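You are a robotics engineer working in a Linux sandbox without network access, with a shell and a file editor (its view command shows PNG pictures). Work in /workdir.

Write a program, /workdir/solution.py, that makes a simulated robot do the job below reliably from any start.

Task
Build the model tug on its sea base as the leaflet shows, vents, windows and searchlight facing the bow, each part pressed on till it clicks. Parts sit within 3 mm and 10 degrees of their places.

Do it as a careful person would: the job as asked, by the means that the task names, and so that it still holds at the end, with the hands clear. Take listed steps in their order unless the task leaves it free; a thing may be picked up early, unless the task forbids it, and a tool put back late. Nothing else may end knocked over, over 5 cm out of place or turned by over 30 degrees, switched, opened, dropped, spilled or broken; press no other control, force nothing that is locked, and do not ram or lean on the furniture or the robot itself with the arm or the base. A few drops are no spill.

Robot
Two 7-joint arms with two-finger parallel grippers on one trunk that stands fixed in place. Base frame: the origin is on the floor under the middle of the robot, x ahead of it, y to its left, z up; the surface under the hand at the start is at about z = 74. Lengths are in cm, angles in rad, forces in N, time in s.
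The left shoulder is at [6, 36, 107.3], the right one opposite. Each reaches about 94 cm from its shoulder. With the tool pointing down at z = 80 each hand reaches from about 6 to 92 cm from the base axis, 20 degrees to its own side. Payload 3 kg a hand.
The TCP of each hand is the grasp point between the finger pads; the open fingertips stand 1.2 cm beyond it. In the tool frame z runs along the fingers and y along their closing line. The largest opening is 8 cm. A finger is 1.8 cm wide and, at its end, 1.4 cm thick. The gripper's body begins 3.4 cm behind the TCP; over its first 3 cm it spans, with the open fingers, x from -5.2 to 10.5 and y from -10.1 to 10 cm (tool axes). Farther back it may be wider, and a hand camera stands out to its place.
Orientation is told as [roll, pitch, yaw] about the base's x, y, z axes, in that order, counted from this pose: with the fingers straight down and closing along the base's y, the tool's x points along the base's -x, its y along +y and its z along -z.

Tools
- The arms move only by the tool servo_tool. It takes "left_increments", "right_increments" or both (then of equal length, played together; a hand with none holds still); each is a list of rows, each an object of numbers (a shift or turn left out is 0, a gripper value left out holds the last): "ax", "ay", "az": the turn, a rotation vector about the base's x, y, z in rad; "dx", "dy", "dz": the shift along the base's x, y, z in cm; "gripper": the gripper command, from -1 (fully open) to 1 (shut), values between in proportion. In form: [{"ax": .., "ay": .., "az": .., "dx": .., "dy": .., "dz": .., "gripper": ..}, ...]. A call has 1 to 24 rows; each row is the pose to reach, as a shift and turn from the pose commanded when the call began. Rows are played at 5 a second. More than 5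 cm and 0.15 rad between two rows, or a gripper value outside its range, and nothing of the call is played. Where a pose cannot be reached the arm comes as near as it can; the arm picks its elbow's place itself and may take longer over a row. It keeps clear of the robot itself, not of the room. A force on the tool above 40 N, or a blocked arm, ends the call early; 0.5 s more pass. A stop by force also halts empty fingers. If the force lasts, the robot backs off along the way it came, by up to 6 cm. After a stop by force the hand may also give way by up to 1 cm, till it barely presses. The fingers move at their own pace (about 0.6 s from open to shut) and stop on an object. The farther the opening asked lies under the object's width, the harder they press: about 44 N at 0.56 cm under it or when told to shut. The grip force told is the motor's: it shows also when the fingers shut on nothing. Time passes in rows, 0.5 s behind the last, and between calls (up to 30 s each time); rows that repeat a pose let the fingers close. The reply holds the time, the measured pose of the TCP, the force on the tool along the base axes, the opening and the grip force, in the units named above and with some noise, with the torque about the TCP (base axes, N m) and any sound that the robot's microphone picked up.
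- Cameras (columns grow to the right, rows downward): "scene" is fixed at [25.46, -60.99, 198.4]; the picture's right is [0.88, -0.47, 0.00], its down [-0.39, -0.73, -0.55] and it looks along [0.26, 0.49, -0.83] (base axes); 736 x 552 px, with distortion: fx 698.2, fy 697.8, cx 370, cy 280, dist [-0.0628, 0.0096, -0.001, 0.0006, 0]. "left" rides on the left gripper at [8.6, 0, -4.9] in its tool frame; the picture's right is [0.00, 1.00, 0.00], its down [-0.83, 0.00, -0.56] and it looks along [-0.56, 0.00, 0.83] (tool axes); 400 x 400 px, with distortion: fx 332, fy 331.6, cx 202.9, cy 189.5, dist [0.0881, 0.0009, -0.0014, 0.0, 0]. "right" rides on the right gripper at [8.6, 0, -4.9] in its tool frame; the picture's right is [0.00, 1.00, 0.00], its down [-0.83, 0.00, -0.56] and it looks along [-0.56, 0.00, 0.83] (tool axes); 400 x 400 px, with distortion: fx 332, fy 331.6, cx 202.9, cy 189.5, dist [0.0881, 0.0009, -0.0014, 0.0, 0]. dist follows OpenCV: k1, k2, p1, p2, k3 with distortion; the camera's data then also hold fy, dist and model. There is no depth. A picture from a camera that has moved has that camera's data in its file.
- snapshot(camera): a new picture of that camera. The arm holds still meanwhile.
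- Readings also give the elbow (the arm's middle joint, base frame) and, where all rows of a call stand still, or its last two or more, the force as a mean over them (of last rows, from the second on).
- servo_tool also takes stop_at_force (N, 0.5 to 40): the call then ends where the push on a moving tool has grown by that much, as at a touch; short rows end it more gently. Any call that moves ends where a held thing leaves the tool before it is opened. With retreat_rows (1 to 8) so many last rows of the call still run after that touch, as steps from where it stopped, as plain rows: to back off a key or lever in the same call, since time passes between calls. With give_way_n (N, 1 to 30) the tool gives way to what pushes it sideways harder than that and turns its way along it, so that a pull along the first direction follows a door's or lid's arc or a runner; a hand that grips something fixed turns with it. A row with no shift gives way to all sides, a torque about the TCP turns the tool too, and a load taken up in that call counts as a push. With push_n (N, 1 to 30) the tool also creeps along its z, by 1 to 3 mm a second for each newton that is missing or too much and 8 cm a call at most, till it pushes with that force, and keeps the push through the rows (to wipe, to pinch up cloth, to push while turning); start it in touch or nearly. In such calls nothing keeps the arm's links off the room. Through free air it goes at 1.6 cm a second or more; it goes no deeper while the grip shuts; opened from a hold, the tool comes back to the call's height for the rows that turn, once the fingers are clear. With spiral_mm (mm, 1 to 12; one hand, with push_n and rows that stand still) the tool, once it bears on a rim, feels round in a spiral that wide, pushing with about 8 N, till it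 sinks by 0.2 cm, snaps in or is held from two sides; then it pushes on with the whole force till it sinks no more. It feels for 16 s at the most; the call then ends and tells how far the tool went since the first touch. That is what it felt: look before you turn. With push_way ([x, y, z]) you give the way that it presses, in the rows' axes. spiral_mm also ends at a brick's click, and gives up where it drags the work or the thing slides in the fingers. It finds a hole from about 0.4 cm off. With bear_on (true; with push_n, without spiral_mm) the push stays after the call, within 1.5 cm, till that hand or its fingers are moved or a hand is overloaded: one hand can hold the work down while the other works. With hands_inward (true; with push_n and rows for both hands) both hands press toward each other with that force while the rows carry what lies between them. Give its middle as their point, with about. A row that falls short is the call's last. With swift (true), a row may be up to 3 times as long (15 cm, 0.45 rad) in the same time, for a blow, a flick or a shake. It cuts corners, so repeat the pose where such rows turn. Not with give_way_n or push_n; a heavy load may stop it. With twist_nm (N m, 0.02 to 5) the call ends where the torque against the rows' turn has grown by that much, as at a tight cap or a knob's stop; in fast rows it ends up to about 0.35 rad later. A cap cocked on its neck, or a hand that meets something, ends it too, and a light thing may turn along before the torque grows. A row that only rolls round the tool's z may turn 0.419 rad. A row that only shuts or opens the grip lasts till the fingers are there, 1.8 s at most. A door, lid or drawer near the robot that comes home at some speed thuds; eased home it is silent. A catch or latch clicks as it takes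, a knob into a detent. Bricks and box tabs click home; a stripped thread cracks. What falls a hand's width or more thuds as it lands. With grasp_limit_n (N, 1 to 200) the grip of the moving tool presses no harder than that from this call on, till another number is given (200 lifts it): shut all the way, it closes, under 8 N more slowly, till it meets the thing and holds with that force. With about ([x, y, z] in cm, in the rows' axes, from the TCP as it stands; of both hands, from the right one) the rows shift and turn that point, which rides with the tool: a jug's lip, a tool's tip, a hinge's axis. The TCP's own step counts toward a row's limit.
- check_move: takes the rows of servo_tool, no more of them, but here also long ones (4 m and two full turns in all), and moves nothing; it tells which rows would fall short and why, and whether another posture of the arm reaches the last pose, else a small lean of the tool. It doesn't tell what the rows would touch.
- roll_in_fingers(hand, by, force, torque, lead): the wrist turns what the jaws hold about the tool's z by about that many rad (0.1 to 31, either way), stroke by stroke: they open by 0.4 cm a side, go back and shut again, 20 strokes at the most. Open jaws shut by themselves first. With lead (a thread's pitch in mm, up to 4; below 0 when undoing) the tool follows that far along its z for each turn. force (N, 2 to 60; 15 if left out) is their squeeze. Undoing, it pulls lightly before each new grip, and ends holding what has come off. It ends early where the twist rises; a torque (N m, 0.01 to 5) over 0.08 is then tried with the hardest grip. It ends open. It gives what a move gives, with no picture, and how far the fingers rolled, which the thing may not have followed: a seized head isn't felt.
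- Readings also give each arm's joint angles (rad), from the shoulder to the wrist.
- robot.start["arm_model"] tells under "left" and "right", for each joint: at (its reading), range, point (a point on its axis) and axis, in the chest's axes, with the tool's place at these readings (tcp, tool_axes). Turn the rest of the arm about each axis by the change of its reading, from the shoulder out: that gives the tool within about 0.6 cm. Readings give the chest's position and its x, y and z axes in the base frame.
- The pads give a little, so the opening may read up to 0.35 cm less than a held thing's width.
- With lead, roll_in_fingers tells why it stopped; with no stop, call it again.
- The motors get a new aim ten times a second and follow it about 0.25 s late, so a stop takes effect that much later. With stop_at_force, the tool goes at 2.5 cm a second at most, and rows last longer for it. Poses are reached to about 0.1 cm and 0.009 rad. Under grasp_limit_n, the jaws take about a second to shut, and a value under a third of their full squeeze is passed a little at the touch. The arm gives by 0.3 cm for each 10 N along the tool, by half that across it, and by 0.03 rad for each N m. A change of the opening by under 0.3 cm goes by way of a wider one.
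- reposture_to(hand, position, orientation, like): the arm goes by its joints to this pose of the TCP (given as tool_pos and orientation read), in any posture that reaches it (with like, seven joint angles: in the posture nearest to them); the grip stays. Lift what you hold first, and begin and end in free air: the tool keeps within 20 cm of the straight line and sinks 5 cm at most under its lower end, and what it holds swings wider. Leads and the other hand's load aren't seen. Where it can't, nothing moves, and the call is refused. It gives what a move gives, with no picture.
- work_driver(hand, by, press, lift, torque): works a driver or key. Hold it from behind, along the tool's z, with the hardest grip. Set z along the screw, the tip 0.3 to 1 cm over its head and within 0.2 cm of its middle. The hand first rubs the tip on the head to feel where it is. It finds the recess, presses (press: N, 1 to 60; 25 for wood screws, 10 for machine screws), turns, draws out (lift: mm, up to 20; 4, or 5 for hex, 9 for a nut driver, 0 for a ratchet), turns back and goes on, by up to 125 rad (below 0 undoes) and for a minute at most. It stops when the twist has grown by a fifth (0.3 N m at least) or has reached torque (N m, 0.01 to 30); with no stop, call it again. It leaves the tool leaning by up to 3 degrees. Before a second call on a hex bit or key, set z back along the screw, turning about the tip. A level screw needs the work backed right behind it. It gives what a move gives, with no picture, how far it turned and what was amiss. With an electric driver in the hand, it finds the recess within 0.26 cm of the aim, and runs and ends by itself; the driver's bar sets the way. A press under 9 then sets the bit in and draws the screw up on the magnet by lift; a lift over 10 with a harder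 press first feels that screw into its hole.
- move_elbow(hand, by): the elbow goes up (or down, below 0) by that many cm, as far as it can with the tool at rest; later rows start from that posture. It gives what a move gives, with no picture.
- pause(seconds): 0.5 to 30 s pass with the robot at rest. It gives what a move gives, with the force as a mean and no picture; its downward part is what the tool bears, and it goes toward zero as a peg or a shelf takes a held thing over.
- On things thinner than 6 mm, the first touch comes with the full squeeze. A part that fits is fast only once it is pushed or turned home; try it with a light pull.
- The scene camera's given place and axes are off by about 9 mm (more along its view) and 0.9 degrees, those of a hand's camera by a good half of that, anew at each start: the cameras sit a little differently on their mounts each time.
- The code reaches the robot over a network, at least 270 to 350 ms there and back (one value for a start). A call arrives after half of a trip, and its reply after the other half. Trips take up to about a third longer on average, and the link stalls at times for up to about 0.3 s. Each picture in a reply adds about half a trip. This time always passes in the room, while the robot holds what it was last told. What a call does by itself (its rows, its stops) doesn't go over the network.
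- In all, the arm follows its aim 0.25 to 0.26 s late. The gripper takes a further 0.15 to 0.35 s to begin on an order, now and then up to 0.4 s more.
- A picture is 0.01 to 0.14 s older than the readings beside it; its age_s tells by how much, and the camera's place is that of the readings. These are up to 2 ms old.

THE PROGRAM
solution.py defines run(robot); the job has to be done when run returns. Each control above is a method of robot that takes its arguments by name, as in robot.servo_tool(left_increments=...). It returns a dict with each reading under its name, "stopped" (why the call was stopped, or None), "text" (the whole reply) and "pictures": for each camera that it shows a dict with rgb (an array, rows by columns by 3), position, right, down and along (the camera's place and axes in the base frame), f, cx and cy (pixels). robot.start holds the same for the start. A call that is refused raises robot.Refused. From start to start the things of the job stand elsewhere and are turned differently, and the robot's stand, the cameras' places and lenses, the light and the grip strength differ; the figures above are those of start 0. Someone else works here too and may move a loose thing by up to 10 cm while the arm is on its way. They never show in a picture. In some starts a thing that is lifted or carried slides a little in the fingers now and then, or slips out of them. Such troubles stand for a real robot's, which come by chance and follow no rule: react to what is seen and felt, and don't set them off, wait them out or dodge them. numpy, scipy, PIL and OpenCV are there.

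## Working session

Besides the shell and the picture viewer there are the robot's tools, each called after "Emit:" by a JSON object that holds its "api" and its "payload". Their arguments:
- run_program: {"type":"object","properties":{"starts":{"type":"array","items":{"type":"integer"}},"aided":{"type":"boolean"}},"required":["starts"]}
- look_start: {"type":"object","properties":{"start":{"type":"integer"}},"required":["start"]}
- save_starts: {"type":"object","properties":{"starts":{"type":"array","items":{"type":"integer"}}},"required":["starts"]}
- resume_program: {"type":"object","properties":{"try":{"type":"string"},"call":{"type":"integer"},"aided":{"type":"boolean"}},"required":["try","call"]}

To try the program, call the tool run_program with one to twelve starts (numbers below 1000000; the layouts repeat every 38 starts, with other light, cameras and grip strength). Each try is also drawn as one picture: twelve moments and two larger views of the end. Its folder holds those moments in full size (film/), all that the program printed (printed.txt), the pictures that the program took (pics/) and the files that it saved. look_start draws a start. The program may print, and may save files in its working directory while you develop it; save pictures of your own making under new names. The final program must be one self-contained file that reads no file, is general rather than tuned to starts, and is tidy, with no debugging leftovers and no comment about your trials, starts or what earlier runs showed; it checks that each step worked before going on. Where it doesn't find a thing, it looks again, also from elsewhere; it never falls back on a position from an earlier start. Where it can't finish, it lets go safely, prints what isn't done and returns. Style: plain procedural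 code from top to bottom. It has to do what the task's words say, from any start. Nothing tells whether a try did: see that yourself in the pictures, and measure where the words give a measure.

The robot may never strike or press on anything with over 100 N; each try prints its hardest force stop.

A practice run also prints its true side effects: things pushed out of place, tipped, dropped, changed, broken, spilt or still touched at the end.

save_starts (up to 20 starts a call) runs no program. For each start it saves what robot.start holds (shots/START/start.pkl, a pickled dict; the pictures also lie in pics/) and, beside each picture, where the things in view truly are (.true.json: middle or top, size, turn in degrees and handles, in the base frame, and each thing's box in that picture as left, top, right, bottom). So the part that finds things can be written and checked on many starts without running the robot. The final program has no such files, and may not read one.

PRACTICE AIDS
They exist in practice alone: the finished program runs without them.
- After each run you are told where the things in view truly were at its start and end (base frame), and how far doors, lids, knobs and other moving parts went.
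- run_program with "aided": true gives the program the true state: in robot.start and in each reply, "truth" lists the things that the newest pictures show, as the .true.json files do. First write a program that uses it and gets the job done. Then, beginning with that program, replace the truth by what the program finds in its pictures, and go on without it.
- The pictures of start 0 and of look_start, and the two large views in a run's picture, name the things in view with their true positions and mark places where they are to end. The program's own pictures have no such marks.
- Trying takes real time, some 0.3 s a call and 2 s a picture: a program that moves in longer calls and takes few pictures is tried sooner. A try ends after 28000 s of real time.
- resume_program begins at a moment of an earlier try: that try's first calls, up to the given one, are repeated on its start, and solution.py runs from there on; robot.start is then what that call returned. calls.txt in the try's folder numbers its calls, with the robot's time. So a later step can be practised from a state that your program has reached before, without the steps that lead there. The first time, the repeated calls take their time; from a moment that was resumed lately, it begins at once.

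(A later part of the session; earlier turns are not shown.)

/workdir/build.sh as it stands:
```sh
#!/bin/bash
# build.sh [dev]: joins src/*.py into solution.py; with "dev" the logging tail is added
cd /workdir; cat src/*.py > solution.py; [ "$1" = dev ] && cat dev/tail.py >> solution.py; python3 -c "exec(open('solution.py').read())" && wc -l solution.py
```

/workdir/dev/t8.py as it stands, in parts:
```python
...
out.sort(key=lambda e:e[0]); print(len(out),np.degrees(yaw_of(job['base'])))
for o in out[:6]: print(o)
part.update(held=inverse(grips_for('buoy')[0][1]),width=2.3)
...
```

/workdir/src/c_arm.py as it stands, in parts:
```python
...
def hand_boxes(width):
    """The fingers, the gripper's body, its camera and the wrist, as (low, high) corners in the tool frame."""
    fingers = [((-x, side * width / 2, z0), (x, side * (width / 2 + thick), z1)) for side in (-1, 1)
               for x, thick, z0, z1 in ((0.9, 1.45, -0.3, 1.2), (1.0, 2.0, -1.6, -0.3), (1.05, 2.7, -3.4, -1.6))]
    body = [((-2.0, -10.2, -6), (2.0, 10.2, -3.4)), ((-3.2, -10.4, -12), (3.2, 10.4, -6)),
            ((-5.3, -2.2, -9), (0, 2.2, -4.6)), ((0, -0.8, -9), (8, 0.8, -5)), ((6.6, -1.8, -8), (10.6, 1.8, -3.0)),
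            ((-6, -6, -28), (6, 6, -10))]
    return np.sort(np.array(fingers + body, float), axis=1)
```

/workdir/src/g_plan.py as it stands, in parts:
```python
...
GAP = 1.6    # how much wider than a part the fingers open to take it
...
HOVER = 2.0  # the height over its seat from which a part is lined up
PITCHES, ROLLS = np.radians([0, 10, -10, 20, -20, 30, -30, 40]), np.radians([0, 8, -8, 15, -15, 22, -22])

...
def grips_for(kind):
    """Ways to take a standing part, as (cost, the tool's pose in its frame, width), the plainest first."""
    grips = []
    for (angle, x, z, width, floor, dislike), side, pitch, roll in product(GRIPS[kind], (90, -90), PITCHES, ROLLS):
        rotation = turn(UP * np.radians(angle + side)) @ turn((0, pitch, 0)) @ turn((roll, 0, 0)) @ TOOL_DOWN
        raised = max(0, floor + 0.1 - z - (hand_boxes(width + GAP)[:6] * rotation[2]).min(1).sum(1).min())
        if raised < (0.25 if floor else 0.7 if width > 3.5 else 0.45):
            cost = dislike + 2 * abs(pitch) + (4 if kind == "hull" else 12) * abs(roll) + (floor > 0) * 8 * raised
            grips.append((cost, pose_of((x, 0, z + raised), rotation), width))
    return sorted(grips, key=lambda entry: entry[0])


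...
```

```bash
cd /workdir && python3 - <<'EOF'
p='src/g_plan.py'; s=open(p).read()
s=s.replace('''        raised = max(0, floor + 0.1 - z - (hand_boxes(width + GAP)[:6] * rotation[2]).min(1).sum(1).min())
        if raised < (0.25 if floor else 0.7 if width > 3.5 else 0.45):
''','''        lowest = z + (hand_boxes(width + GAP) * rotation[2]).min(1).sum(1)
        raised = max(0, floor + 0.1 - lowest[:6].min())
        if raised < (0.25 if floor else 0.7 if width > 3.5 else 0.45) and lowest[6:].min() + raised > 0.4:
''')
open(p,'w').write(s)
EOF
sed -i 's/for o in out\[:6\]/for o in out[:48:4]/' dev/t8.py; python3 dev/t8.py runs/009_start5/log.pkl; python3 dev/t8.py runs/009_start8/log.pkl
```

```text
80 5.0
(np.float64(3.15), np.float64(2.45), 'right', array([155.,   8.,  18.]))
(np.float64(3.29), np.float64(2.6), 'left', array([-205.,    8.,   18.]))
(np.float64(3.75), np.float64(3.05), 'right', array([140.,  13.,  15.]))
(np.float64(4.43), np.float64(3.73), 'right', array([110.,  19.,   7.]))
(np.float64(4.47), np.float64(3.77), 'left', array([-220.,   13.,   15.]))
(np.float64(4.58), np.float64(3.88), 'right', array([80., 20., -3.]))
(np.float64(4.94), np.float64(4.25), 'right', array([95., 20.,  2.]))
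(np.float64(5.39), np.float64(3.99), 'right', array([-40.,  26.,  31.]))
(np.float64(5.51), np.float64(4.82), 'right', array([125.,  16.,  11.]))
(np.float64(6.27), np.float64(5.22), 'right', array([-10.,   5.,  30.]))
(np.float64(7.0), np.float64(6.31), 'right', array([-10.,   3.,  20.]))
(np.float64(7.09), np.float64(6.4), 'left', array([-10.,   3.,  20.]))
[[ 0.  -1.   0.  53.2]
 [ 1.   0.   0.  21.2]
 [ 0.   0.   1.  74. ]
 [ 0.   0.   0.   1. ]]
100 -90.0
(np.float64(1.93), np.float64(0.53), 'left', array([-105.,   39.,  -10.]))
(np.float64(3.15), np.float64(2.45), 'right', array([ 60.,  17., -10.]))
(np.float64(3.39), np.float64(2.69), 'left', array([ 60.,  17., -10.]))
(np.float64(3.75), np.float64(3.05), 'left', array([ 45.,  14., -14.]))
(np.float64(3.75), np.float64(3.05), 'left', array([ 45.,  14., -14.]))
(np.float64(4.43), np.float64(3.73), 'left', array([ 15.,   5., -19.]))
(np.float64(4.43), np.float64(3.73), 'left', array([ 15.,   5., -19.]))
(np.float64(4.58), np.float64(3.88), 'left', array([-15.,  -5., -19.]))
(np.float64(4.58), np.float64(3.88), 'left', array([-15.,  -5., -19.]))
(np.float64(4.94), np.float64(4.25), 'left', array([  0.,  -0., -20.]))
(np.float64(4.94), np.float64(4.25), 'left', array([  0.,  -0., -20.]))
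(np.float64(5.39), np.float64(3.99), 'left', array([-135.,   28.,  -28.]))
[[-0.866 -0.5    0.    48.4  ]
 [ 0.5   -0.866  0.     6.8  ]
 [ 0.     0.     1.    74.   ]
 [ 0.     0.     0.     1.   ]]
```

```bash
cd /workdir && sed -i 's/np.radians(\[0, 10, -10, 20, -20, 30, -30, 40\])/np.radians([0, 11, -11, 22, -22, 32, -32, 42, -42])/' src/g_plan.py && sed -i 's/((6.6, -1.8, -8), (10.6, 1.8, -3.0))/((6.6, -1.8, -8), (10.5, 1.8, -3.4))/' src/c_arm.py && python3 dev/t8.py runs/009_start5/log.pkl | head -4; ./build.sh dev
```

```text
88 5.0
(np.float64(1.92), np.float64(1.15), 'right', array([155.,   9.,  20.]))
(np.float64(1.94), np.float64(0.48), 'right', array([-40.,  27.,  32.]))
(np.float64(2.15), np.float64(1.38), 'left', array([-205.,    9.,   20.]))
1261 solution.py
```

Emit:
{"api": "run_program", "payload": {"starts": [3,5,11,16], "aided": true}}

```text
start 3: the program ran to its end; ended at 449 s after 166 calls; force stops 0; side effects: none; picture: runs/010_start3/film.png
truly, at the start (base frame, cm): model sea base middle [66.9, -9.1, 75.6], turned -87.0 degrees; model hull middle [80.1, -14.1, 76.0], turned -90.0 degrees; deckhouse middle [84.7, 21.4, 75.5], turned -45.0 degrees; wheelhouse middle [53.8, 24.2, 75.5], turned 48.0 degrees; wheelhouse roof middle [53.0, -12.5, 75.1], turned 105.0 degrees; cowl vent middle [50.4, -5.0, 75.9], turned 163.0 degrees; cowl vent middle [54.2, -18.8, 75.9], turned 87.0 degrees; model smokestack middle [50.8, -36.0, 76.9], turned -127.0 degrees; lifeboat middle [88.8, -39.1, 74.6], turned -172.0 degrees; model winch middle [69.1, -40.9, 75.0], turned -77.0 degrees; model mast middle [59.6, -42.4, 78.8], turned -38.0 degrees; model buoy middle [77.9, 7.1, 75.9], turned -93.0 degrees; baffle ring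 middle [64.0, 36.0, 74.8], turned -90.0 degrees; red speaker capsule middle [53.8, 35.0, 74.8], turned -90.0 degrees; small green-based valve middle [69.1, -54.1, 77.5], turned -110.0 degrees; pointer knob middle [61.2, -55.0, 75.0], turned -55.0 degrees
truly, at the end (base frame, cm): model sea base middle [66.9, -9.1, 75.6], turned -87.0 degrees; model hull middle [80.1, -14.1, 76.0], turned -90.0 degrees; deckhouse middle [84.7, 21.4, 75.5], turned -45.0 degrees; wheelhouse middle [53.8, 24.2, 75.5], turned 48.0 degrees; wheelhouse roof middle [53.0, -12.5, 75.1], turned 105.0 degrees; cowl vent middle [50.4, -5.0, 75.9], turned 163.0 degrees; cowl vent middle [54.2, -18.8, 75.9], turned 87.0 degrees; model smokestack middle [50.8, -36.0, 76.9], turned -127.0 degrees; lifeboat middle [88.8, -39.1, 74.6], turned -172.0 degrees; model winch middle [69.1, -40.9, 75.0], turned -77.0 degrees; model mast middle [59.6, -42.4, 78.8], turned -38.0 degrees; model buoy middle [77.9, 7.1, 75.9], turned -93.0 degrees; red speaker capsule middle [53.8, 35.0, 74.8], turned -90.0 degrees; pointer knob middle [61.2, -55.0, 75.0], turned -55.0 degrees; small green-based valve middle [69.1, -54.1, 77.5], turned -110.0 degrees; bare headphone frame middle [70.1, 55.0, 75.3], turned -90.0 degrees
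Not done: hull, deckhouse, port vent, starboard vent, lifeboat, smokestack, wheelhouse, roof, mast, winch, buoy
heard 0 snap 0 pop

start 5: the program ran to its end; ended at 396 s after 165 calls; force stops 0; side effects: none; picture: runs/010_start5/film.png
truly, at the start (base frame, cm): model sea base middle [55.3, 3.5, 75.6], turned 5.0 degrees; model hull middle [78.5, 4.1, 76.0], turned 98.0 degrees; deckhouse middle [81.2, 34.1, 75.5], turned -70.0 degrees; wheelhouse middle [55.1, 28.4, 75.5], turned 78.0 degrees; wheelhouse roof middle [67.4, 28.2, 75.1], turned 117.0 degrees; cowl vent middle [74.8, -24.9, 75.9], turned -32.0 degrees; cowl vent middle [66.3, -10.0, 75.9], turned -69.0 degrees; model smokestack middle [64.3, -16.8, 76.9], turned -9.0 degrees; lifeboat middle [66.6, 17.6, 74.6], turned 100.0 degrees; model winch middle [81.4, -21.3, 75.0], turned -145.0 degrees; model mast middle [86.3, -24.7, 78.8], turned 152.0 degrees; model buoy middle [73.9, 29.4, 75.9], turned 130.0 degrees; pointer knob middle [61.2, -35.0, 75.0], turned -55.0 degrees; small green-based valve middle [69.1, -34.1, 77.5], turned -110.0 degrees; pointer knob middle [61.2, -41.6, 75.0], turned -115.0 degrees; black-based power valve middle [75.1, -34.1, 79.6], turned -125.0 degrees
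truly, at the end (base frame, cm): model sea base middle [55.3, 3.5, 75.6], turned 5.0 degrees; model hull middle [55.2, 4.7, 78.4], turned 5.0 degrees; deckhouse middle [55.2, 4.7, 81.0], turned 5.0 degrees; wheelhouse middle [55.1, 28.4, 75.5], turned 78.0 degrees; wheelhouse roof middle [67.4, 28.2, 75.1], turned 117.0 degrees; cowl vent middle [66.3, -24.0, 74.7], turned -176.0 degrees; cowl vent middle [67.8, -4.9, 74.7], turned 89.0 degrees; model smokestack middle [64.3, -16.8, 76.9], turned -9.0 degrees; lifeboat middle [66.6, 17.6, 74.6], turned 100.0 degrees; model winch middle [81.4, -21.3, 75.0], turned -145.0 degrees; model mast middle [86.3, -24.7, 78.8], turned 152.0 degrees; model buoy middle [73.9, 29.4, 75.9], turned 130.0 degrees; pilot lens middle [61.2, -47.8, 75.1], turned 90.0 degrees; pointer knob middle [61.2, -41.6, 75.0], turned -115.0 degrees; pointer knob middle [61.2, -35.0, 75.0], turned -55.0 degrees; baffle ring middle [64.0, 56.0, 74.8], turned -90.0 degrees
Not done: port vent, starboard vent, lifeboat, smokestack, wheelhouse, roof, mast, winch, buoy
heard 2 snap 0 pop

start 11: the program ran to its end; ended at 932 s after 352 calls; force stops 0; side effects: none; picture: runs/010_start11/film.png
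truly, at the start (base frame, cm): model sea base middle [62.2, 3.0, 75.6], turned -90.0 degrees; model hull middle [77.2, 3.5, 76.0], turned 92.0 degrees; deckhouse middle [72.7, 28.6, 75.5], turned -15.0 degrees; wheelhouse middle [47.2, 12.7, 75.5], turned -38.0 degrees; wheelhouse roof middle [49.6, 27.2, 75.1], turned 46.0 degrees; cowl vent middle [66.5, -33.2, 75.9], turned 147.0 degrees; cowl vent middle [48.6, 7.7, 75.9], turned 135.0 degrees; model smokestack middle [78.8, -13.3, 76.9], turned 119.0 degrees; lifeboat middle [49.5, -5.9, 74.6], turned -24.0 degrees; model winch middle [61.7, -18.3, 75.0], turned 103.0 degrees; model mast middle [57.4, -24.4, 78.8], turned 33.0 degrees; model buoy middle [56.6, 25.0, 75.9], turned -73.0 degrees; black-based power valve middle [70.1, -39.1, 79.6], turned -125.0 degrees; small green-based valve middle [64.1, -39.1, 77.5], turned -110.0 degrees; black-based power valve middle [76.5, -39.1, 79.6], turned -65.0 degrees; pointer knob middle [56.2, -40.0, 75.0], turned -55.0 degrees
truly, at the end (base frame, cm): model sea base middle [62.1, 3.0, 75.6], turned -90.0 degrees; model hull middle [63.3, 3.0, 78.4], turned -90.0 degrees; deckhouse middle [63.3, 3.0, 81.0], turned -90.0 degrees; wheelhouse middle [63.3, -2.0, 83.2], turned -90.0 degrees; wheelhouse roof middle [63.3, -2.0, 85.4], turned -90.0 degrees; cowl vent middle [62.2, 5.2, 83.6], turned -89.0 degrees; model smokestack middle [63.3, 2.0, 84.6], turned -89.0 degrees; model winch middle [63.3, 12.8, 80.5], turned 90.0 degrees; model mast middle [63.2, -6.1, 84.3], turned -90.0 degrees; model buoy middle [57.7, -6.1, 78.3], turned -89.0 degrees; red speaker capsule middle [48.8, 50.0, 74.8], turned -90.0 degrees; pointer knob middle [56.2, -46.6, 75.0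], turned -115.0 degrees; pointer knob middle [56.2, -40.0, 75.0], turned -55.0 degrees; radio module middle [48.5, 58.5, 74.6], turned -110.0 degrees; pilot lens middle [56.2, -52.8, 75.1], turned 90.0 degrees; baffle ring middle [59.0, 51.0, 74.8], turned -90.0 degrees
heard 17 snap 7 pop

start 16: the program ran to its end; ended at 333 s after 137 calls; force stops 1, the hardest at 40 N; side effects: none; picture: runs/010_start16/film.png
truly, at the start (base frame, cm): model sea base middle [62.3, 7.4, 75.6], turned -84.0 degrees; model hull middle [78.5, 7.7, 76.0], turned -87.0 degrees; deckhouse middle [78.2, 39.2, 75.5], turned 119.0 degrees; wheelhouse middle [77.7, 25.1, 75.5], turned -42.0 degrees; wheelhouse roof middle [56.7, 33.8, 75.1], turned 104.0 degrees; cowl vent middle [66.2, -18.8, 75.9], turned 155.0 degrees; cowl vent middle [68.6, -27.2, 75.9], turned -130.0 degrees; model smokestack middle [44.0, -13.0, 76.9], turned 71.0 degrees; lifeboat middle [54.8, -21.2, 74.6], turned -54.0 degrees; model winch middle [48.6, 11.7, 75.0], turned 64.0 degrees; model mast middle [58.8, -14.6, 78.8], turned 20.0 degrees; model buoy middle [68.2, 33.9, 75.9], turned -142.0 degrees; red speaker capsule middle [48.8, 55.0, 74.8], turned -90.0 degrees; baffle ring middle [59.0, 56.0, 74.8], turned -90.0 degrees; small green-based valve middle [64.1, -34.1, 77.5], turned -110.0 degrees; black-based power valve middle [70.1, -34.1, 79.6], turned -125.0 degrees
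truly, at the end (base frame, cm): model sea base middle [62.3, 7.4, 75.6], turned -84.0 degrees; model hull middle [65.7, 7.8, 78.9], turned -81.0 degrees; deckhouse middle [78.2, 39.2, 75.5], turned 119.0 degrees; wheelhouse middle [77.7, 25.1, 75.5], turned -42.0 degrees; wheelhouse roof middle [56.7, 33.8, 75.1], turned 104.0 degrees; cowl vent middle [66.2, -18.8, 75.9], turned 155.0 degrees; cowl vent middle [68.6, -27.2, 75.9], turned -130.0 degrees; model smokestack middle [44.0, -13.0, 76.9], turned 71.0 degrees; lifeboat middle [54.8, -21.2, 74.6], turned -54.0 degrees; model winch middle [48.6, 11.7, 75.0], turned 64.0 degrees; model mast middle [58.8, -14.6, 78.8], turned 20.0 degrees; model buoy middle [68.2, 33.9, 75.9], turned -142.0 degrees; red speaker capsule middle [48.8, 55.0, 74.8], turned -90.0 degrees; pointer knob middle [56.2, -41.6, 75.0], turned -115.0 degrees; pilot lens middle [56.2, -47.8, 75.1], turned 90.0 degrees; pointer knob middle [56.2, -35.0, 75.0], turned -55.0 degrees
Not done: hull, deckhouse, port vent, starboard vent, lifeboat, smokestack, wheelhouse, roof, mast, winch, buoy
heard 0 snap 0 pop
```

```bash
cd /workdir && cut -c1-260 runs/010_start11/trace.txt
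```

```text
 39    89 calibrate -> [62.23  3.02 74.  ] y-89.8 t0.0 [(array([-0.1 , -0.3 ,  0.62]), array([-0.2 , -0.58,  0.01])), (array([ 0.45, -0.06, -1.21]), array([0.32, 0.25, 0.17]))]
 39    89 find_leaflet -> [83.41  3.08 74.  ] y0.3 t0.0
 39    89 search -> hull 0.51[77.  4.] 0.36[78. -0.] 0.32[77.  6.] 0.31[78. -3.]
 39    89 search -> deckhouse 0.89[73. 29.] 0.43[75. 28.] 0.39[70. 29.] 0.38[69. 30.]
 39    89 search -> mast 0.59[ 58. -24.] 0.07[82. 17.] 0.07[82. 22.] 0.00[39. 44.]
 39    89 search -> smokestack 0.48[ 79. -13.]
 39    89 search -> roof 0.77[50. 27.] 0.18[48. 28.] 0.15[ 63. -19.] 0.12[58. 25.]
 39    89 search -> wheelhouse 0.58[47. 13.] 0.13[ 63. -37.] 0.09[46. 14.] 0.04[49. -6.]
 39    89 search -> buoy 0.39[57. 25.] 0.08[49. 49.] 0.05[ 56. -53.]
 39    89 search -> vent 0.65[ 67. -33.] 0.64[49.  8.] 0.19[65. 31.] 0.17[95. 41.]
 39    89 search -> vent 0.64[49.  8.] 0.21[97. 41.] 0.19[65. 31.] 0.17[95. 41.]
 39    89 search -> lifeboat 0.38[50. -6.]
 39    89 search -> winch 0.52[ 62. -18.] 0.17[ 56. -47.] 0.15[ 56. -40.] 0.10[ 55. -39.]
 39    89 fit_part =========== hull
 39    89  plan_grip -> [77.33  3.54 74.  ] y92.1 t0.0 left cost 2.9 w2.85 [77.45  0.04 78.45] y2 l[  0. -11.]
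 43   130  refit_boat -> True #[18] share 0.79 [62.17  3.03 74.  ] y-89.9 t0.0 | err [-0.07  0.04  0.05] y0.1 tilt 0
 47   141   recheck -> True #19 cert 0.45 [77.26  3.51 74.  ] y91.8 t0.0 | err [ 0.06  0.01 -0.05] y-0.2 tilt 0
 51   152   refit_held -> True #20 share 0.64 w2.74 [0.89 3.49 4.3 ] | err [ 0.02  0.02 -0.02] y-0.9 tilt 0
 51   152  press_on to [63.34  6.56 80.76] y-179 l[-1. 12.]
 56   167   refit_held -> True #21 share 0.74 w2.74 [1.1  3.49 4.19] | err [0.17 0.02 0.09] y-1.2 tilt 1
 60   174     > servo l {'push_n': 8} [63.17, 6.39, 81.73] F [-1.5, -0.8, 5.6] w 2.74  []
 61   176     > servo l {'push_n': 14} [63.22, 6.37, 81.72] F [-1.8, 1.0, 11.5] w 2.74  []
 62   178     > servo l {'push_n': 20} [63.24, 6.36, 81.72] F [-3.0, 2.4, 17.5] w 2.74  []
 63   184     > servo l {'push_n': 14, 'spiral_mm': 3} [63.34, 6.52, 80.83] F [0.6, -0.9, -0.1] w 2.74 stopped in row 5 (left hand): it sank and bears again, or is held from two sides; the commanded pose is now the measured one ['the left tool went since the f
 63   184  press_on -> True
 65   188 fit_part -> True
 65   188 fit_part =========== deckhouse
 65   188  plan_grip -> [72.71 28.62 74.  ] y-14.7 t0.0 left cost 0.3 w3.55 [72.71 28.62 75.6 ] y-15 l[-0. -0.]
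 68   195  refit_boat -> True #[23] share 0.74 [62.19  2.97 74.  ] y-89.9 t0.0 | err [-0.05 -0.02  0.05] y0.1 tilt 0
 71   202   recheck -> True #24 cert 0.84 [72.7  28.65 74.  ] y-14.7 t0.0 | err [-0.    0.05  0.04] y0.3 tilt 0
 75   212   refit_held -> True #25 share 0.54 w3.55 [0.   0.04 1.58] | err [ 0.04  0.1  -0.04] y0.5 tilt 0
 75   212  press_on to [63.35  2.96 80.98] y-90 l[ 0. -0.]
 79   220   refit_held -> True #26 share 0.67 w3.55 [-0.01  0.05  1.54] | err [-0.    0.02  0.07] y0.0 tilt 0
 83   228     > servo l {'push_n': 8} [63.39, 2.99, 81.05] F [0.3, 4.3, 4.6] w 3.55  ['heard: snap']
 83   228  press_on -> True
 85   232 fit_part -> True
 85   232 fit_part =========== vent
 85   232  plan_grip -> [ 66.65 -33.25  74.  ] y148.7 t0.0 right cost 7.2 w1.35 [ 66.65 -33.25  77.1 ] y59 l[-36.  22.]
 90   248   recheck -> True #28 cert 0.76 [ 66.63 -33.21  74.  ] y148.2 t0.0 | err [ 0.13 -0.01  0.02] y1.2 tilt 0
 94   257   refit_held -> True #29 share 0.78 w1.23 [-2.04  0.02  2.3 ] | err [0.17 0.04 0.04] y0.3 tilt 1
 94   257  press_on to [64.43  5.15 84.68] y180 l[  1. -42.]
 99   270   refit_held -> True #30 share 0.89 w1.23 [-2.08  0.03  2.29] | err [0.03 0.08 0.03] y1.0 tilt 1
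 99   270   refit_boat -> True #[30] share 0.68 [62.13  3.05 74.  ] y-89.7 t0.0 | err [-0.11  0.06  0.05] y0.3 tilt 0
103   277     > servo r {'push_n': 8} [64.3, 5.15, 84.71] F [0.8, 0.2, 7.8] w 1.23  ['heard: snap']
103   277  press_on -> True
105   282 fit_part -> True
105   282 fit_part =========== vent
105   282  plan_grip -> [48.63  7.78 74.  ] y167.3 t0.0 left cost 0.5 w1.35 [48.63  7.78 77.1 ] y-103 l[-0.  0.]
111   299   recheck -> False #32 cert 0.73 [48.63  7.75 74.  ] y135.8 t0.0 | err [0.03 0.05 0.02] y0.8 tilt 0
111   299  pick_up -> False w2.94
111   299  plan_grip -> [48.63  7.75 74.  ] y135.8 t0.0 left cost 0.8 w1.35 [48.63  7.75 77.1 ] y-134 l[0. 0.]
113   305   recheck -> True #33 cert 0.71 [48.62  7.74 74.  ] y135.4 t0.0 | err [0.02 0.04 0.02] y0.4 tilt 0
117   315   refit_held -> True #34 share 0.69 w1.23 [-0.06  0.04  3.04] | err [-0.1   0.01 -0.06] y-0.6 tilt 0
117   315  press_on to [62.23  5.21 84.64] y0 l[0. 0.]
121   327   refit_held -> True #35 share 0.64 w1.23 [-0.04  0.03  3.04] | err [0.11 0.08 0.01] y-0.7 tilt 0
121   327   refit_boat -> True #[35] share 0.76 [62.24  3.07 74.  ] y-90.1 t0.0 | err [0.   0.08 0.05] y-0.1 tilt 0
125   336     > servo l {'push_n': 8} [62.41, 5.22, 84.69] F [-3.8, 1.4, 8.4] w 1.23  ['heard: snap']
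125   336  press_on -> True
127   340 fit_part -> True
127   340 fit_part =========== lifeboat
127   340  plan_grip -> [49.58 -5.91 74.  ] y-22.9 t0.0 right cost 0.6 w1.55 [49.58 -5.91 75.45] y157 l[ 0. -0.]
132   356   recheck -> False #37 cert 0.0 None 
132   356  pick_up -> False w3.14
132   356  seek lifeboat
140   374   search -> lifeboat 0.50[47.  2.]
140   374  seek -> [47.29  1.58 74.  ] y-19.2 t0.0
140   374  plan_grip -> [47.29  1.58 74.  ] y-19.2 t0.0 left cost 0.7 w1.55 [47.29  1.58 75.45] y-199 l[0. 0.]
145   390   recheck -> True #41 cert 0.37 [47.15  1.58 74.  ] y-20.7 t0.0 | err [-0.05  0.08  0.07] y-0.7 tilt 0
149   397   refit_held -> True #42 share 0.71 w1.42 [-0.08 -0.    1.58] | err [-0.08  0.11 -0.  ] y-0.7 tilt 0
149   397  press_on to [63.44  8.23 83.18] y-90 l[ 1. -0.]
153   407   refit_held -> True #43 share 0.99 w1.42 [-0.09  0.02  1.57] | err [-0.04 -0.06  0.05] y-0.1 tilt 1
153   407   refit_boat -> True #[43] share 0.71 [62.18  3.02 74.  ] y-90.0 t0.0 | err [-0.06  0.03  0.05] y-0.0 tilt 0
157   415     > servo l {'push_n': 8} [63.41, 8.07, 83.25] F [-2.1, 1.6, 7.9] w 1.42  ['heard: snap']
157   415  press_on -> True
159   420 fit_part -> True
159   420 fit_part =========== smokestack
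159   420  plan_grip -> [ 78.91 -13.28  74.  ] y-4.1 t0.0 right cost 0.2 w2.25 [ 78.91 -13.28  79.1 ] y-19 l[ 0. -0.]
164   435   recheck -> True #45 cert 0.5 [ 78.93 -13.26  74.  ] y-4.1 t0.0 | err [0.13 0.04 0.02] y-33.1 tilt 0
168   443   refit_held -> True #46 share 0.92 w2.17 [-0.08  0.02  5.03] | err [0.22 0.05 0.  ] y-33.0 tilt 0
173   458  socket_yaw -> #47 33.3
175   468  press_on to [63.48  1.99 86.63] y131 l[-0.  0.]
178   476   refit_held -> True #48 share 0.97 w2.17 [-0.07  0.02  5.06] | err [-0.03  0.17 -0.01] y-0.0 tilt 0
178   476   refit_boat -> True #[48] share 0.79 [62.32  3.08 74.  ] y-89.9 t0.0 | err [0.08 0.09 0.05] y0.1 tilt 0
182   485     > servo r {'push_n': 8} [63.34, 2.11, 86.67] F [-5.7, -0.1, 3.1] w 2.17  ['heard: snap']
182   485  press_on -> True
184   490 fit_part -> True
184   490 fit_part =========== wheelhouse
184   490  plan_grip -> [47.22 12.65 74.  ] y-37.7 t0.0 left cost 0.6 w3.35 [47.22 12.65 76.  ] y-38 l[-0. -0.]
189   504   recheck -> True #50 cert 0.63 [47.21 12.68 74.  ] y-37.8 t0.0 | err [ 0.02 -0.03  0.06] y0.2 tilt 0
193   515   refit_held -> True #51 share 0.9 w3.33 [-0.08  0.02  1.91] | err [ 0.08 -0.    0.02] y0.1 tilt 0
193   515  press_on to [63.51 -1.82 83.51] y-90 l[-1.  0.]
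197   523   refit_held -> False #52 share 0.33 w3.33 [-0.08  0.02  1.91] | err [-0.04 -0.07  0.05] y-0.3 tilt 1
197   523   refit_boat -> True #[52] share 0.73 [62.22  2.98 74.  ] y-90.2 t0.0 | err [-0.02 -0.01  0.05] y-0.2 tilt 0
201   532     > servo l {'push_n': 8} [63.37, -1.94, 83.58] F [-4.9, 1.9, 9.3] w 3.33  ['heard: snap']
201   532  press_on -> True
203   537 fit_part -> True
203   537 fit_part =========== roof
203   537  plan_grip -> [49.55 27.17 74.  ] y46.9 t0.0 left cost 0.4 w3.92 [49.55 27.17 75.35] y47 l[-0.  0.]
207   548   recheck -> True #54 cert 0.79 [49.58 27.22 74.  ] y46.7 t0.0 | err [-0.02  0.02  0.02] y0.7 tilt 0
211   557   refit_held -> True #55 share 0.9 w3.94 [-0.07  0.    1.29] | err [ 0.08  0.11 -0.03] y0.5 tilt 0
211   557  press_on to [63.39 -1.98 85.5 ] y-90 l[ 1. -1.]
215   567   refit_held -> True #56 share 0.93 w3.94 [-0.08 -0.01  1.29] | err [-0.02 -0.14 -0.04] y0.5 tilt 1
215   567   refit_boat -> True #[56] share 0.76 [62.2   2.99 74.  ] y-90.1 t0.0 | err [-0.04  0.    0.05] y-0.1 tilt 0
219   575     > servo l {'push_n': 8} [63.37, -2.1, 85.55] F [-1.2, -1.9, 6.1] w 3.94  ['heard: snap, pop']
220   577     > servo l {'push_n': 14} [63.4, -2.11, 85.55] F [-4.9, -0.4, 13.9] w 3.94  []
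221   579     > servo l {'push_n': 20} [63.41, -2.12, 85.53] F [-4.6, 3.1, 20.2] w 3.94  ['heard: pop']
222   581     > servo l {'push_n': 14, 'spiral_mm': 3} [63.33, -2.13, 85.58] F [0.0, -1.6, 2.5] w 3.94 stopped in row 5 (left hand): it sank and bears again, or is held from two sides; the commanded pose is now the measured one ['the left tool went since the f
223   599     > servo l {'push_n': 25, 'spiral_mm': 3} [63.25, -2.18, 85.52] F [0.8, 0.8, 15.1] w 3.94  ['the left tool went since the first touch: [-0.14, -0.04, -0.04]', 'heard: pop']
224   601      > servo l {} [63.22, -1.89, 86.58] F [0.3, -1.2, -1.1] w 3.94  ['heard: snap, pop']
224   601  press_on -> False
224   601  press_on to [63.38 -1.96 85.49] y-90 l[ 1. -1.]
228   607   refit_held -> True #58 share 0.86 w3.94 [-0.1  -0.02  1.29] | err [-0.01 -0.12 -0.04] y-0.2 tilt 1
228   607   refit_boat -> True #[58] share 0.77 [62.07  3.03 74.  ] y-90.2 t0.0 | err [-0.07  0.04  0.05] y-0.2 tilt 0
232   615     > servo l {'push_n': 8} [63.2, -2.1, 85.64] F [0.8, -2.6, -0.7] w 3.94  []
233   617     > servo l {'push_n': 14} [63.28, -2.11, 85.5] F [-2.7, -1.4, 14.4] w 3.94  ['heard: snap, pop']
234   619     > servo l {'push_n': 20} [63.31, -2.12, 85.47] F [-5.1, 0.8, 19.1] w 3.94  ['heard: pop']
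235   621     > servo l {'push_n': 14, 'spiral_mm': 3} [63.27, -2.1, 85.53] F [-0.1, 0.3, 3.2] w 3.94 stopped in row 4 (left hand): it sank and bears again, or is held from two sides; the commanded pose is now the measured one ['the left tool went since the fi
235   621  press_on -> True
237   625 fit_part -> True
237   625 fit_part =========== mast
237   625  plan_grip -> [ 57.54 -24.37  74.  ] y32.4 t0.0 right cost 0.5 w0.5 [ 57.54 -24.37  81.4 ] y122 l[-0.  0.]
242   640   recheck -> True #60 cert 0.54 [ 57.51 -24.35  74.  ] y32.5 t0.0 | err [0.11 0.05 0.05] y-0.5 tilt 0
246   648   refit_held -> True #61 share 0.91 w0.46 [-0.08  0.04  7.41] | err [ 0.07  0.03 -0.04] y-1.2 tilt 0
246   648  press_on to [63.26 -6.13 86.81] y1 l[0. 1.]
250   659   refit_held -> True #62 share 0.88 w0.46 [-0.09  0.03  7.41] | err [ 0.07  0.   -0.  ] y-0.3 tilt 1
250   659   refit_boat -> True #[62] share 0.68 [62.15  3.06 74.  ] y-90.3 t0.0 | err [0.02 0.07 0.05] y-0.3 tilt 0
254   667     > servo r {'push_n': 8} [63.44, -6.08, 86.83] F [-2.9, -0.8, 5.6] w 0.46  ['heard: snap']
254   667  press_on -> True
256   672 fit_part -> True
256   672 fit_part =========== winch
256   672  plan_grip -> [ 61.77 -18.3   74.  ] y-77.2 t0.0 left cost 1.3 w2.57 [ 61.77 -18.3   75.6 ] y-77 l[ 0. -0.]
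261   688   recheck -> True #64 cert 0.51 [ 61.74 -18.3   74.  ] y-76.8 t0.0 | err [ 0.04 -0.    0.03] y0.2 tilt 0
265   697   refit_held -> True #65 share 0.59 w2.59 [0.01 0.05 1.46] | err [ 0.02 -0.06 -0.04] y-0.7 tilt 0
265   697  press_on to [63.37 12.83 80.86] y-89 l[0. 0.]
269   706   refit_held -> True #66 share 0.64 w2.59 [-0.01  0.04  1.47] | err [ 0.03 -0.15 -0.03] y-0.5 tilt 0
269   706   refit_boat -> True #[66] share 0.63 [62.04  3.03 74.  ] y-90.6 t0.0 | err [-0.1   0.04  0.05] y-0.6 tilt 0
273   714     > servo l {'push_n': 8} [63.3, 12.68, 80.89] F [-1.2, -3.7, 3.9] w 2.59  ['heard: snap']
273   714  press_on -> True
275   718 fit_part -> True
275   718 fit_part =========== buoy
275   718  plan_grip -> [56.56 24.98 74.  ] y-115.2 t0.0 left cost 0.4 w2.3 [56.56 24.98 75.35] y-10 l[0. 0.]
279   728   recheck -> True #68 cert 0.39 [56.58 25.   74.  ] y-115.2 t0.0 | err [-0.02  0.   -0.01] y-42.2 tilt 0
283   737   refit_held -> True #69 share 0.94 w2.15 [-0.01  0.02  1.42] | err [ 0.02 -0.   -0.04] y-42.3 tilt 0
288   752  socket_yaw -> #70 42.0
290   761   plan_rest -> [43.6  6.8 74. ] y-90.0 t0.0
293   771   refit_held -> True #71 share 0.95 w2.15 [0.04 0.03 1.41] | err [0.03 0.07 0.02] y-0.5 tilt 1
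294   774      > servo l {'stop_at_force': 3} [43.62, 6.8, 75.43] F [0.2, -0.1, 0.0] w 2.15 stopped in row 4 (left hand): the force on the tool changed by as much as was asked; the commanded pose now lies on the row's line, as far along as the tool got ["stopp
294   774   move -> short left [43.58  6.77 75.11] y-27 l[-0. -2.] at [43.62  6.8  75.43] y-27 l[-0. -1.] q [ 0.74  0.48 -0.06  2.44  0.09  0.2   0.13]
296   778  put_down -> True
296   778  plan_grip -> [43.6  6.8 74. ] y-90.0 t0.0 left cost 2.1 w2.3 [43.6   6.8  75.59] y-195 l[-11. -41.]
300   790   recheck -> False #72 cert 0.26 None 
300   790  pick_up -> False w3.84
300   790  seek buoy
307   807   search -> buoy 0.33[44.  7.]
307   807  seek -> [43.54  6.67 74.  ] y-115.8 t0.0
307   807  plan_grip -> [43.54  6.67 74.  ] y-115.8 t0.0 left cost 0.6 w2.3 [43.54  6.67 75.35] y-11 l[0. 0.]
310   814   recheck -> True #76 cert 0.37 [43.55  6.69 74.  ] y-115.8 t0.0 | err [ 0.05 -0.01 -0.01] y-25.8 tilt 0
314   822   refit_held -> True #77 share 0.97 w2.18 [-0.1   0.03  1.34] | err [ 0.05  0.06 -0.02] y-25.9 tilt 0
319   837  socket_yaw -> #78 25.0
321   846   plan_rest -> [43.6  6.8 74. ] y-90.0 t0.0
324   856   refit_held -> True #79 share 0.98 w2.18 [-0.07  0.03  1.33] | err [ 0.01  0.05 -0.01] y-0.7 tilt 1
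325   858      > servo l {'stop_at_force': 3} [43.54, 6.74, 75.35] F [-0.2, -0.1, -0.4] w 2.18 stopped in row 4 (left hand): the force on the tool changed by as much as was asked; the commanded pose now lies on the row's line, as far along as the tool got ["st
325   858   move -> short left [43.48  6.78 75.03] y-10 l[-0. -2.] at [43.54  6.74 75.35] y-10 l[ 0. -1.] q [ 1.98  1.19 -1.16  2.31  1.55  0.99 -0.41]
327   862  put_down -> True
327   862  plan_grip -> [43.6  6.8 74. ] y-90.0 t0.0 left cost 2.1 w2.3 [43.6   6.8  75.59] y-195 l[-11. -41.]
331   877   recheck -> True #80 cert 0.3 [43.59  6.75 74.  ] y-90.0 t0.0 | err [-0.01 -0.05 -0.02] y-1.0 tilt 0
332   880   move -> short left [43.59  6.75 75.59] y-195 l[-11. -41.] at [39.91  7.78 80.42] y-182 l[-10. -38.] q [ 2.45  1.34 -1.1   2.57  2.33  0.54 -3.64]
333   881   move -> short left [37.47  8.42 83.52] y-182 l[-10. -38.] at [39.91  7.77 80.42] y-181 l[-10. -38.] q [ 2.45  1.34 -1.1   2.57  2.33  0.54 -3.64]
333   881  pick_up -> False w3.89
333   881  plan_grip -> [43.59  6.75 74.  ] y-90.0 t0.0 left cost 2.2 w2.3 [43.59  6.75 75.59] y-105 l[ 41. -11.]
336   892   recheck -> True #81 cert 0.32 [43.6   6.76 74.  ] y-90.0 t0.0 | err [ 0.   -0.04 -0.01] y-1.0 tilt 0
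340   902   refit_held -> True #82 share 0.84 w2.22 [-1.17  0.03  1.09] | err [-0.02 -0.01 -0.04] y-1.2 tilt 0
340   902  press_on to [57.66 -5.99 77.99] y-105 l[ 40. -11.]
344   911   refit_held -> True #83 share 0.88 w2.22 [-1.18  0.03  1.09] | err [ 0.04  0.01 -0.08] y-0.5 tilt 0
344   911   refit_boat -> True #[83] share 0.59 [62.04  3.03 74.  ] y-90.3 t0.0 | err [-0.1   0.04  0.05] y-0.3 tilt 0
348   919     > servo l {'push_n': 8} [57.74, -6.08, 77.99] F [-1.4, 3.1, 8.0] w 2.22  ['heard: snap']
348   919  press_on -> True
350   923 fit_part -> True
```

View /workdir/runs/010_start11/film.png

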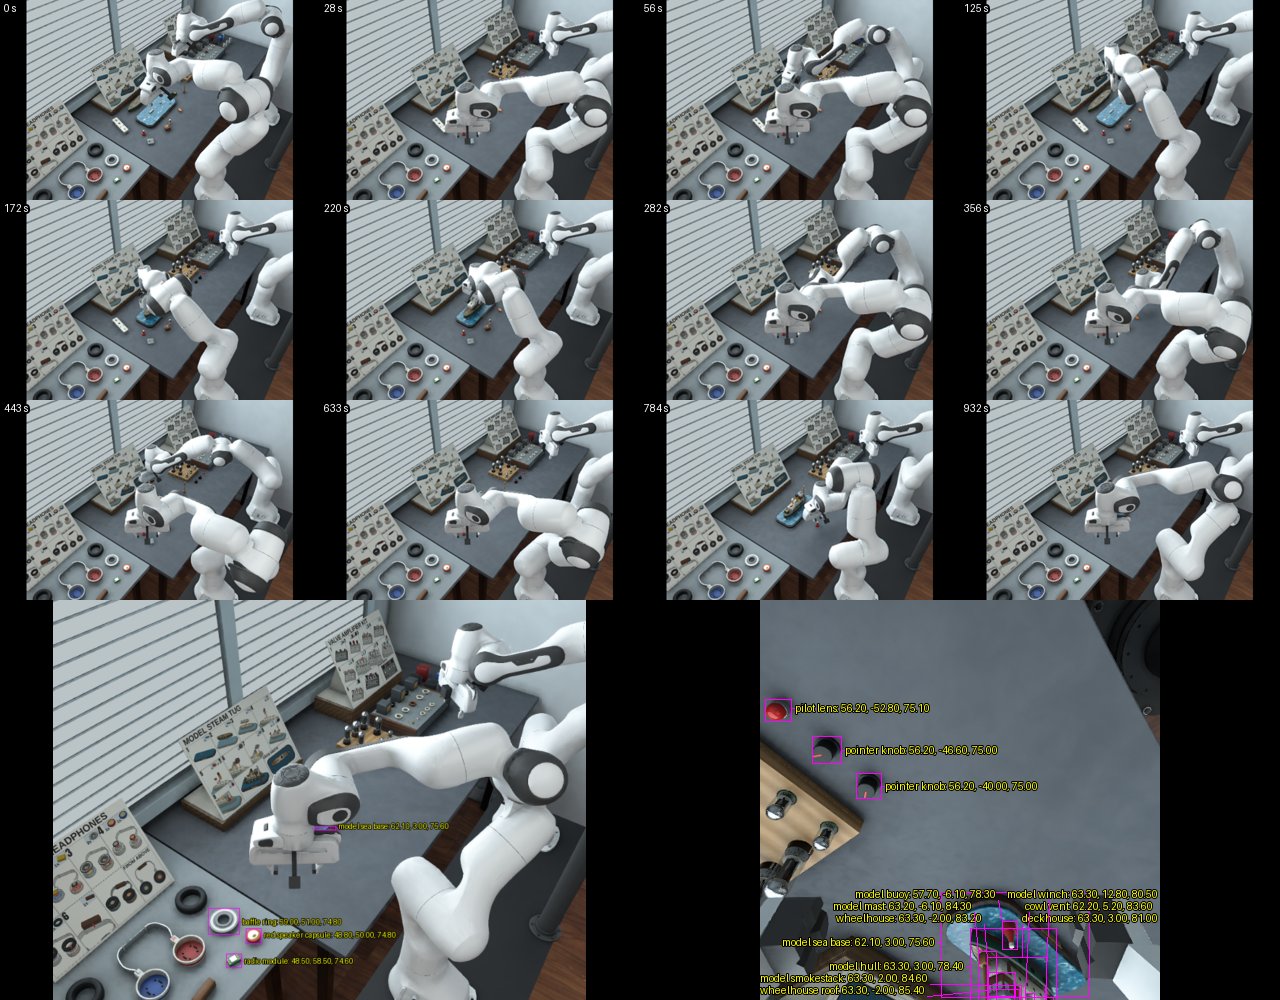

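```bash
cd /workdir && cut -c1-230 runs/010_start3/trace.txt | sed -n '1,2p;14,45p'; echo; cut -c1-230 runs/010_start5/trace.txt | sed -n '14,90p'; echo;  cut -c1-230 runs/010_start16/trace.txt | sed -n '14,60p'
```

```text
 39    87 calibrate -> [66.88 -9.11 74.  ] y-86.5 t0.0 [(array([ 0.08,  0.17, -0.65]), array([ 0.18,  0.28, -0.58])), (array([-0.11,  0.62, -0.54]), array([0.45, 0.68, 0.86]))]
 39    87 find_leaflet -> [ 88.39 -11.97  74.  ] y0.1 t0.0
 39    87 fit_part =========== hull
 39    87  plan_grip -> [ 80.21 -14.07  74.  ] y-89.8 t0.0 right cost 1.4 w2.85 [ 80.2  -10.57  78.3 ] y0 l[-0.  0.]
 44   131  refit_boat -> True #[18] share 0.7 [66.93 -9.11 74.  ] y-86.3 t0.0 | err [-0.01 -0.    0.05] y0.7 tilt 0
 47   137   recheck -> False #19 cert 0.24 None 
 47   137  pick_up -> False w4.42
 47   137  seek hull
 54   151   search -> hull 0.60[ 80. -14.] 0.47[ 80. -15.] 0.29[ 80. -11.] 0.25[81. -8.]
 54   151  seek -> [ 80.2  -14.11  74.  ] y-89.9 t0.0
 54   151  plan_grip -> [ 80.2  -14.11  74.  ] y-89.9 t0.0 right cost 1.4 w2.85 [ 80.19 -10.61  78.3 ] y0 l[-0.  0.]
 57   167  refit_boat -> True #[23] share 0.72 [66.94 -9.12 74.  ] y-86.3 t0.0 | err [ 0.   -0.02  0.05] y0.7 tilt 0
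 60   173   recheck -> False #24 cert 0.25 None 
 60   173  pick_up -> False w4.39
 60   173  seek hull
 67   187   search -> hull 0.61[ 80. -14.] 0.44[ 80. -12.] 0.30[ 80. -16.] 0.28[ 80. -10.]
 67   187  seek -> [ 80.2  -14.12  74.  ] y-89.9 t0.0
 67   187  plan_grip -> [ 80.2  -14.12  74.  ] y-89.9 t0.0 right cost 1.4 w2.85 [ 80.19 -10.62  78.3 ] y0 l[-0.  0.]
 70   203  refit_boat -> True #[28] share 0.69 [66.93 -9.12 74.  ] y-86.3 t0.0 | err [-0.01 -0.01  0.05] y0.7 tilt 0
 73   209   recheck -> False #29 cert 0.25 None 
 73   209  pick_up -> False w4.41
 73   209  seek hull
 80   223   search -> hull 0.60[ 80. -14.] 0.44[ 80. -12.] 0.28[ 80. -16.] 0.28[ 80. -10.]
 80   223  seek -> [ 80.21 -14.12  74.  ] y-89.9 t0.0
 80   223  plan_grip -> [ 80.21 -14.12  74.  ] y-89.9 t0.0 right cost 1.4 w2.85 [ 80.21 -10.62  78.3 ] y0 l[-0.  0.]
 83   237  refit_boat -> True #[33] share 0.71 [66.94 -9.12 74.  ] y-86.3 t0.0 | err [-0.   -0.01  0.05] y0.7 tilt 0
 86   242   recheck -> False #34 cert 0.25 None 
 86   242  pick_up -> False w4.39
 86   242  seek hull
 93   256   search -> hull 0.60[ 80. -14.] 0.42[ 80. -12.] 0.28[ 80. -16.] 0.24[81. -7.]
 93   256  seek -> [ 80.19 -14.12  74.  ] y-89.8 t0.0
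 93   256  plan_grip -> [ 80.19 -14.12  74.  ] y-89.8 t0.0 right cost 1.4 w2.85 [ 80.18 -10.62  78.3 ] y0 l[-0.  0.]
 96   268  refit_boat -> True #[38] share 0.7 [66.93 -9.13 74.  ] y-86.3 t0.0 | err [-0.01 -0.02  0.05] y0.7 tilt 0
 99   274   recheck -> False #39 cert 0.23 None 

 39    85 fit_part =========== hull
 39    85  plan_grip -> [78.65  4.13 74.  ] y97.7 t0.0 left cost 1.2 w5.6 [78.65  4.13 76.3 ] y-82 l[ 1. -8.]
 43   126  refit_boat -> True #[18] share 0.85 [55.35  3.52 74.  ] y5.4 t0.0 | err [ 0.04 -0.02  0.05] y0.4 tilt 0
 46   133   recheck -> True #19 cert 0.51 [78.6   4.09 74.  ] y97.9 t0.0 | err [ 0.1  -0.01 -0.05] y-0.1 tilt 0
 50   144   refit_held -> True #20 share 0.7 w5.58 [ 0.13 -0.33  2.31] | err [ 0.03  0.05 -0.02] y0.1 tilt 0
 50   144  press_on to [55.12  4.77 78.73] y-175 l[-10.  -1.]
 54   154   refit_held -> True #21 share 0.66 w5.5 [ 0.12 -0.31  2.36] | err [-0.02 -0.04  0.05] y0.8 tilt 6
 58   161     > servo l {'push_n': 8} [55.17, 4.75, 79.73] F [-2.2, 1.6, 6.5] w 5.5  []
 59   162     > servo l {'push_n': 14} [55.16, 4.74, 79.72] F [-5.9, 1.6, 12.0] w 5.5  []
 60   164     > servo l {'push_n': 20} [55.18, 4.74, 79.68] F [-7.8, 3.5, 18.3] w 5.5  []
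 61   167     > servo l {'push_n': 14, 'spiral_mm': 3} [55.14, 4.81, 78.97] F [0.5, -0.6, 0.6] w 5.51 stopped in row 5 (left hand): it sank and bears again, or is held from two sides; the commanded pose is now the measured one ['t
 62   173     > servo l {'push_n': 25, 'spiral_mm': 3} [55.17, 4.64, 78.68] F [2.0, -0.8, -1.9] w 5.51 stopped in row 5 (left hand): it sank and bears again, or is held from two sides; the commanded pose is now the measured one ['
 62   173  press_on -> True
 64   177 fit_part -> True
 64   177 fit_part =========== deckhouse
 64   177  plan_grip -> [81.19 34.11 74.  ] y-69.8 t0.0 left cost 0.4 w3.55 [81.19 34.11 75.6 ] y-70 l[-0. -0.]
 68   187  refit_boat -> True #[23] share 0.71 [55.38  3.57 74.  ] y5.2 t0.0 | err [0.08 0.03 0.05] y0.2 tilt 0
 71   194   recheck -> True #24 cert 0.83 [81.14 34.1  74.  ] y-69.9 t0.0 | err [-0.06  0.    0.04] y0.1 tilt 0
 75   204   refit_held -> True #25 share 0.73 w3.58 [-0.04 -0.01  1.58] | err [-0.02 -0.05 -0.02] y-0.0 tilt 0
 75   204  press_on to [55.25  4.75 80.98] y6 l[0. 0.]
 79   212   refit_held -> True #26 share 0.53 w3.58 [ 0.01 -0.01  1.55] | err [-0.02  0.05  0.06] y0.3 tilt 1
 83   219     > servo l {'push_n': 8} [55.2, 4.7, 81.05] F [-4.9, -0.2, 5.0] w 3.58  ['heard: snap']
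 83   219  press_on -> True
 85   224 fit_part -> True
 85   224 fit_part =========== vent
 85   224  plan_grip -> [ 74.94 -24.86  74.  ] y-42.7 t0.0 right cost 2.6 w1.35 [ 74.94 -24.86  77.1 ] y48 l[-13.   1.]
 90   238   recheck -> True #28 cert 0.8 [ 74.86 -24.82  74.  ] y-36.3 t0.0 | err [0.06 0.08 0.02] y-4.3 tilt 0
 94   246   refit_held -> True #29 share 0.58 w1.24 [-0.67  0.23  2.95] | err [0.15 0.04 0.02] y-1.4 tilt 7
 94   246  press_on to [52.84  5.5  84.63] y96 l[-10.  -8.]
 96   252       > servo r {} [55.72, 1.36, 88.72] F [-1.3, 1.2, 0.8] w 0.01 stopped in row 10 (right hand): the held thing left the tool; the commanded pose is now the measured one ['heard: thud', 'stopped in row 10 (right hand): 
 96   252    move -> short right [52.84  5.5  88.63] y96 l[-10.  -8.] at [55.72  1.36 88.72] y90 l[-11.  -7.] q [ 0.57  0.47  0.13  1.91 -0.39  0.83 -0.61]
 96   252   travel -> FAILED right [52.84  5.5  86.63] y96 l[-10.  -8.] at [55.72  1.36 88.72] y90 l[-11.  -7.]
 96   252  press_on -> False
 96   252  seek vent
105   271   search -> vent 0.22[ 62. -17.] 0.15[65. -5.] 0.12[ 87. -16.] 0.10[72. -1.]
133   324   search -> vent 0.21[66. -6.] 0.20[ 86. -23.] 0.12[70. -6.] 0.10[ 67. -26.]
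163   387   search -> vent 0.22[ 66. -26.] 0.16[66. -6.] 0.13[ 66. -22.] 0.10[53. 31.]
163   387  seek -> None
163   387 fit_part -> False

 39    86 fit_part =========== hull
 39    86  plan_grip -> [78.6   7.57 74.  ] y-87.5 t0.0 left cost 1.3 w2.85 [78.44 11.07 78.3 ] y3 l[-0.  0.]
 42   121  refit_boat -> True #[18] share 0.7 [62.32  7.43 74.  ] y-84.1 t0.0 | err [-0.02  0.04  0.05] y-0.1 tilt 0
 45   126   recheck -> True #19 cert 0.48 [78.59  7.64 74.  ] y-87.4 t0.0 | err [ 0.09 -0.06 -0.05] y-0.4 tilt 0
 48   138      > servo l {} [78.49, 11.14, 81.36] F [-0.2, 1.0, -0.2] w 0.02 stopped in row 6 (left hand): the held thing left the tool; the commanded pose is now the measured one ['stopped in row 6 (left hand): the held thing lef
 48   138   move -> short left [78.49 11.16 81.26] y2 l[-0.  0.] at [78.49 11.14 81.36] y2 l[0. 0.] q [ 0.26  1.03  0.1   1.13 -0.11  0.99  0.42]
 49   140      > servo l {'stop_at_force': 4} [78.63, 11.14, 78.92] F [0.6, 0.1, -0.7] w 0.02 stopped in row 4 (left hand): the force on the tool changed by as much as was asked; the commanded pose now lies on the row's line, as f
 49   140   move -> short left [78.49 11.14 78.46] y2 l[0. 0.] at [78.63 11.14 78.92] y2 l[-0.  0.] q [ 0.27  1.08  0.1   1.1  -0.11  0.96  0.42]
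 51   144  pick_up -> False w4.44
 51   144  seek hull
 58   158   search -> hull 0.53[79.  8.] 0.39[79. 10.] 0.34[79.  6.] 0.24[79.  3.]
 58   158  seek -> [78.88  7.73 74.  ] y-87.2 t0.0
 58   158  plan_grip -> [78.88  7.73 74.  ] y-87.2 t0.0 left cost 1.3 w2.85 [78.71 11.22 78.3 ] y3 l[-0.  0.]
 61   172  refit_boat -> True #[23] share 0.71 [62.34  7.4  74.  ] y-84.0 t0.0 | err [0.   0.01 0.05] y-0.0 tilt 0
 64   178   recheck -> True #24 cert 0.49 [78.9   7.76 74.  ] y-87.2 t0.0 | err [ 0.1  -0.04 -0.05] y-0.2 tilt 0
 66   186     > servo l {} [78.67, 11.2, 78.23] F [-0.2, -0.4, 0.3] w 2.75 stopped in row 1 (left hand): the force on the tool passed its limit at 40 N (the readings are from after the stop); the commanded pose is now the measured
 68   188   refit_held -> True #25 share 0.85 w2.75 [-0.04 -3.41  4.17] | err [0.12 0.04 0.07] y0.7 tilt 0
 68   188  press_on to [63.15 10.98 80.53] y5 l[-1. -1.]
 70   193       > servo l {} [63.71, 10.98, 84.61] F [-0.4, 0.2, 0.3] w 0.0 stopped in row 7 (left hand): the held thing left the tool; the commanded pose is now the measured one ['stopped in row 7 (left hand): the held thing left
 70   193    move -> short left [63.15 10.98 84.53] y5 l[-1. -1.] at [63.71 10.98 84.61] y5 l[-1. -1.] q [ 0.27  0.55  0.14  1.93 -0.1   0.65  0.55]
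 70   193   travel -> FAILED left [63.15 10.98 82.53] y5 l[-1. -1.] at [63.71 10.98 84.61] y5 l[-1. -1.]
 70   193  press_on -> False
 70   193  seek hull
 77   206   search -> hull 0.07[ 72. -36.] 0.05[ 92. -17.] 0.04[ 88. -14.] 0.03[ 93. -16.]
105   261   search -> hull 0.10[ 73. -37.] 0.08[ 69. -38.] 0.08[ 72. -41.] 0.08[ 73. -39.]
135   322   search -> hull 0.07[92. 59.] 0.06[86. 54.] 0.05[88. 54.] 0.04[91. 54.]
135   322  seek -> None
135   322 fit_part -> False
```

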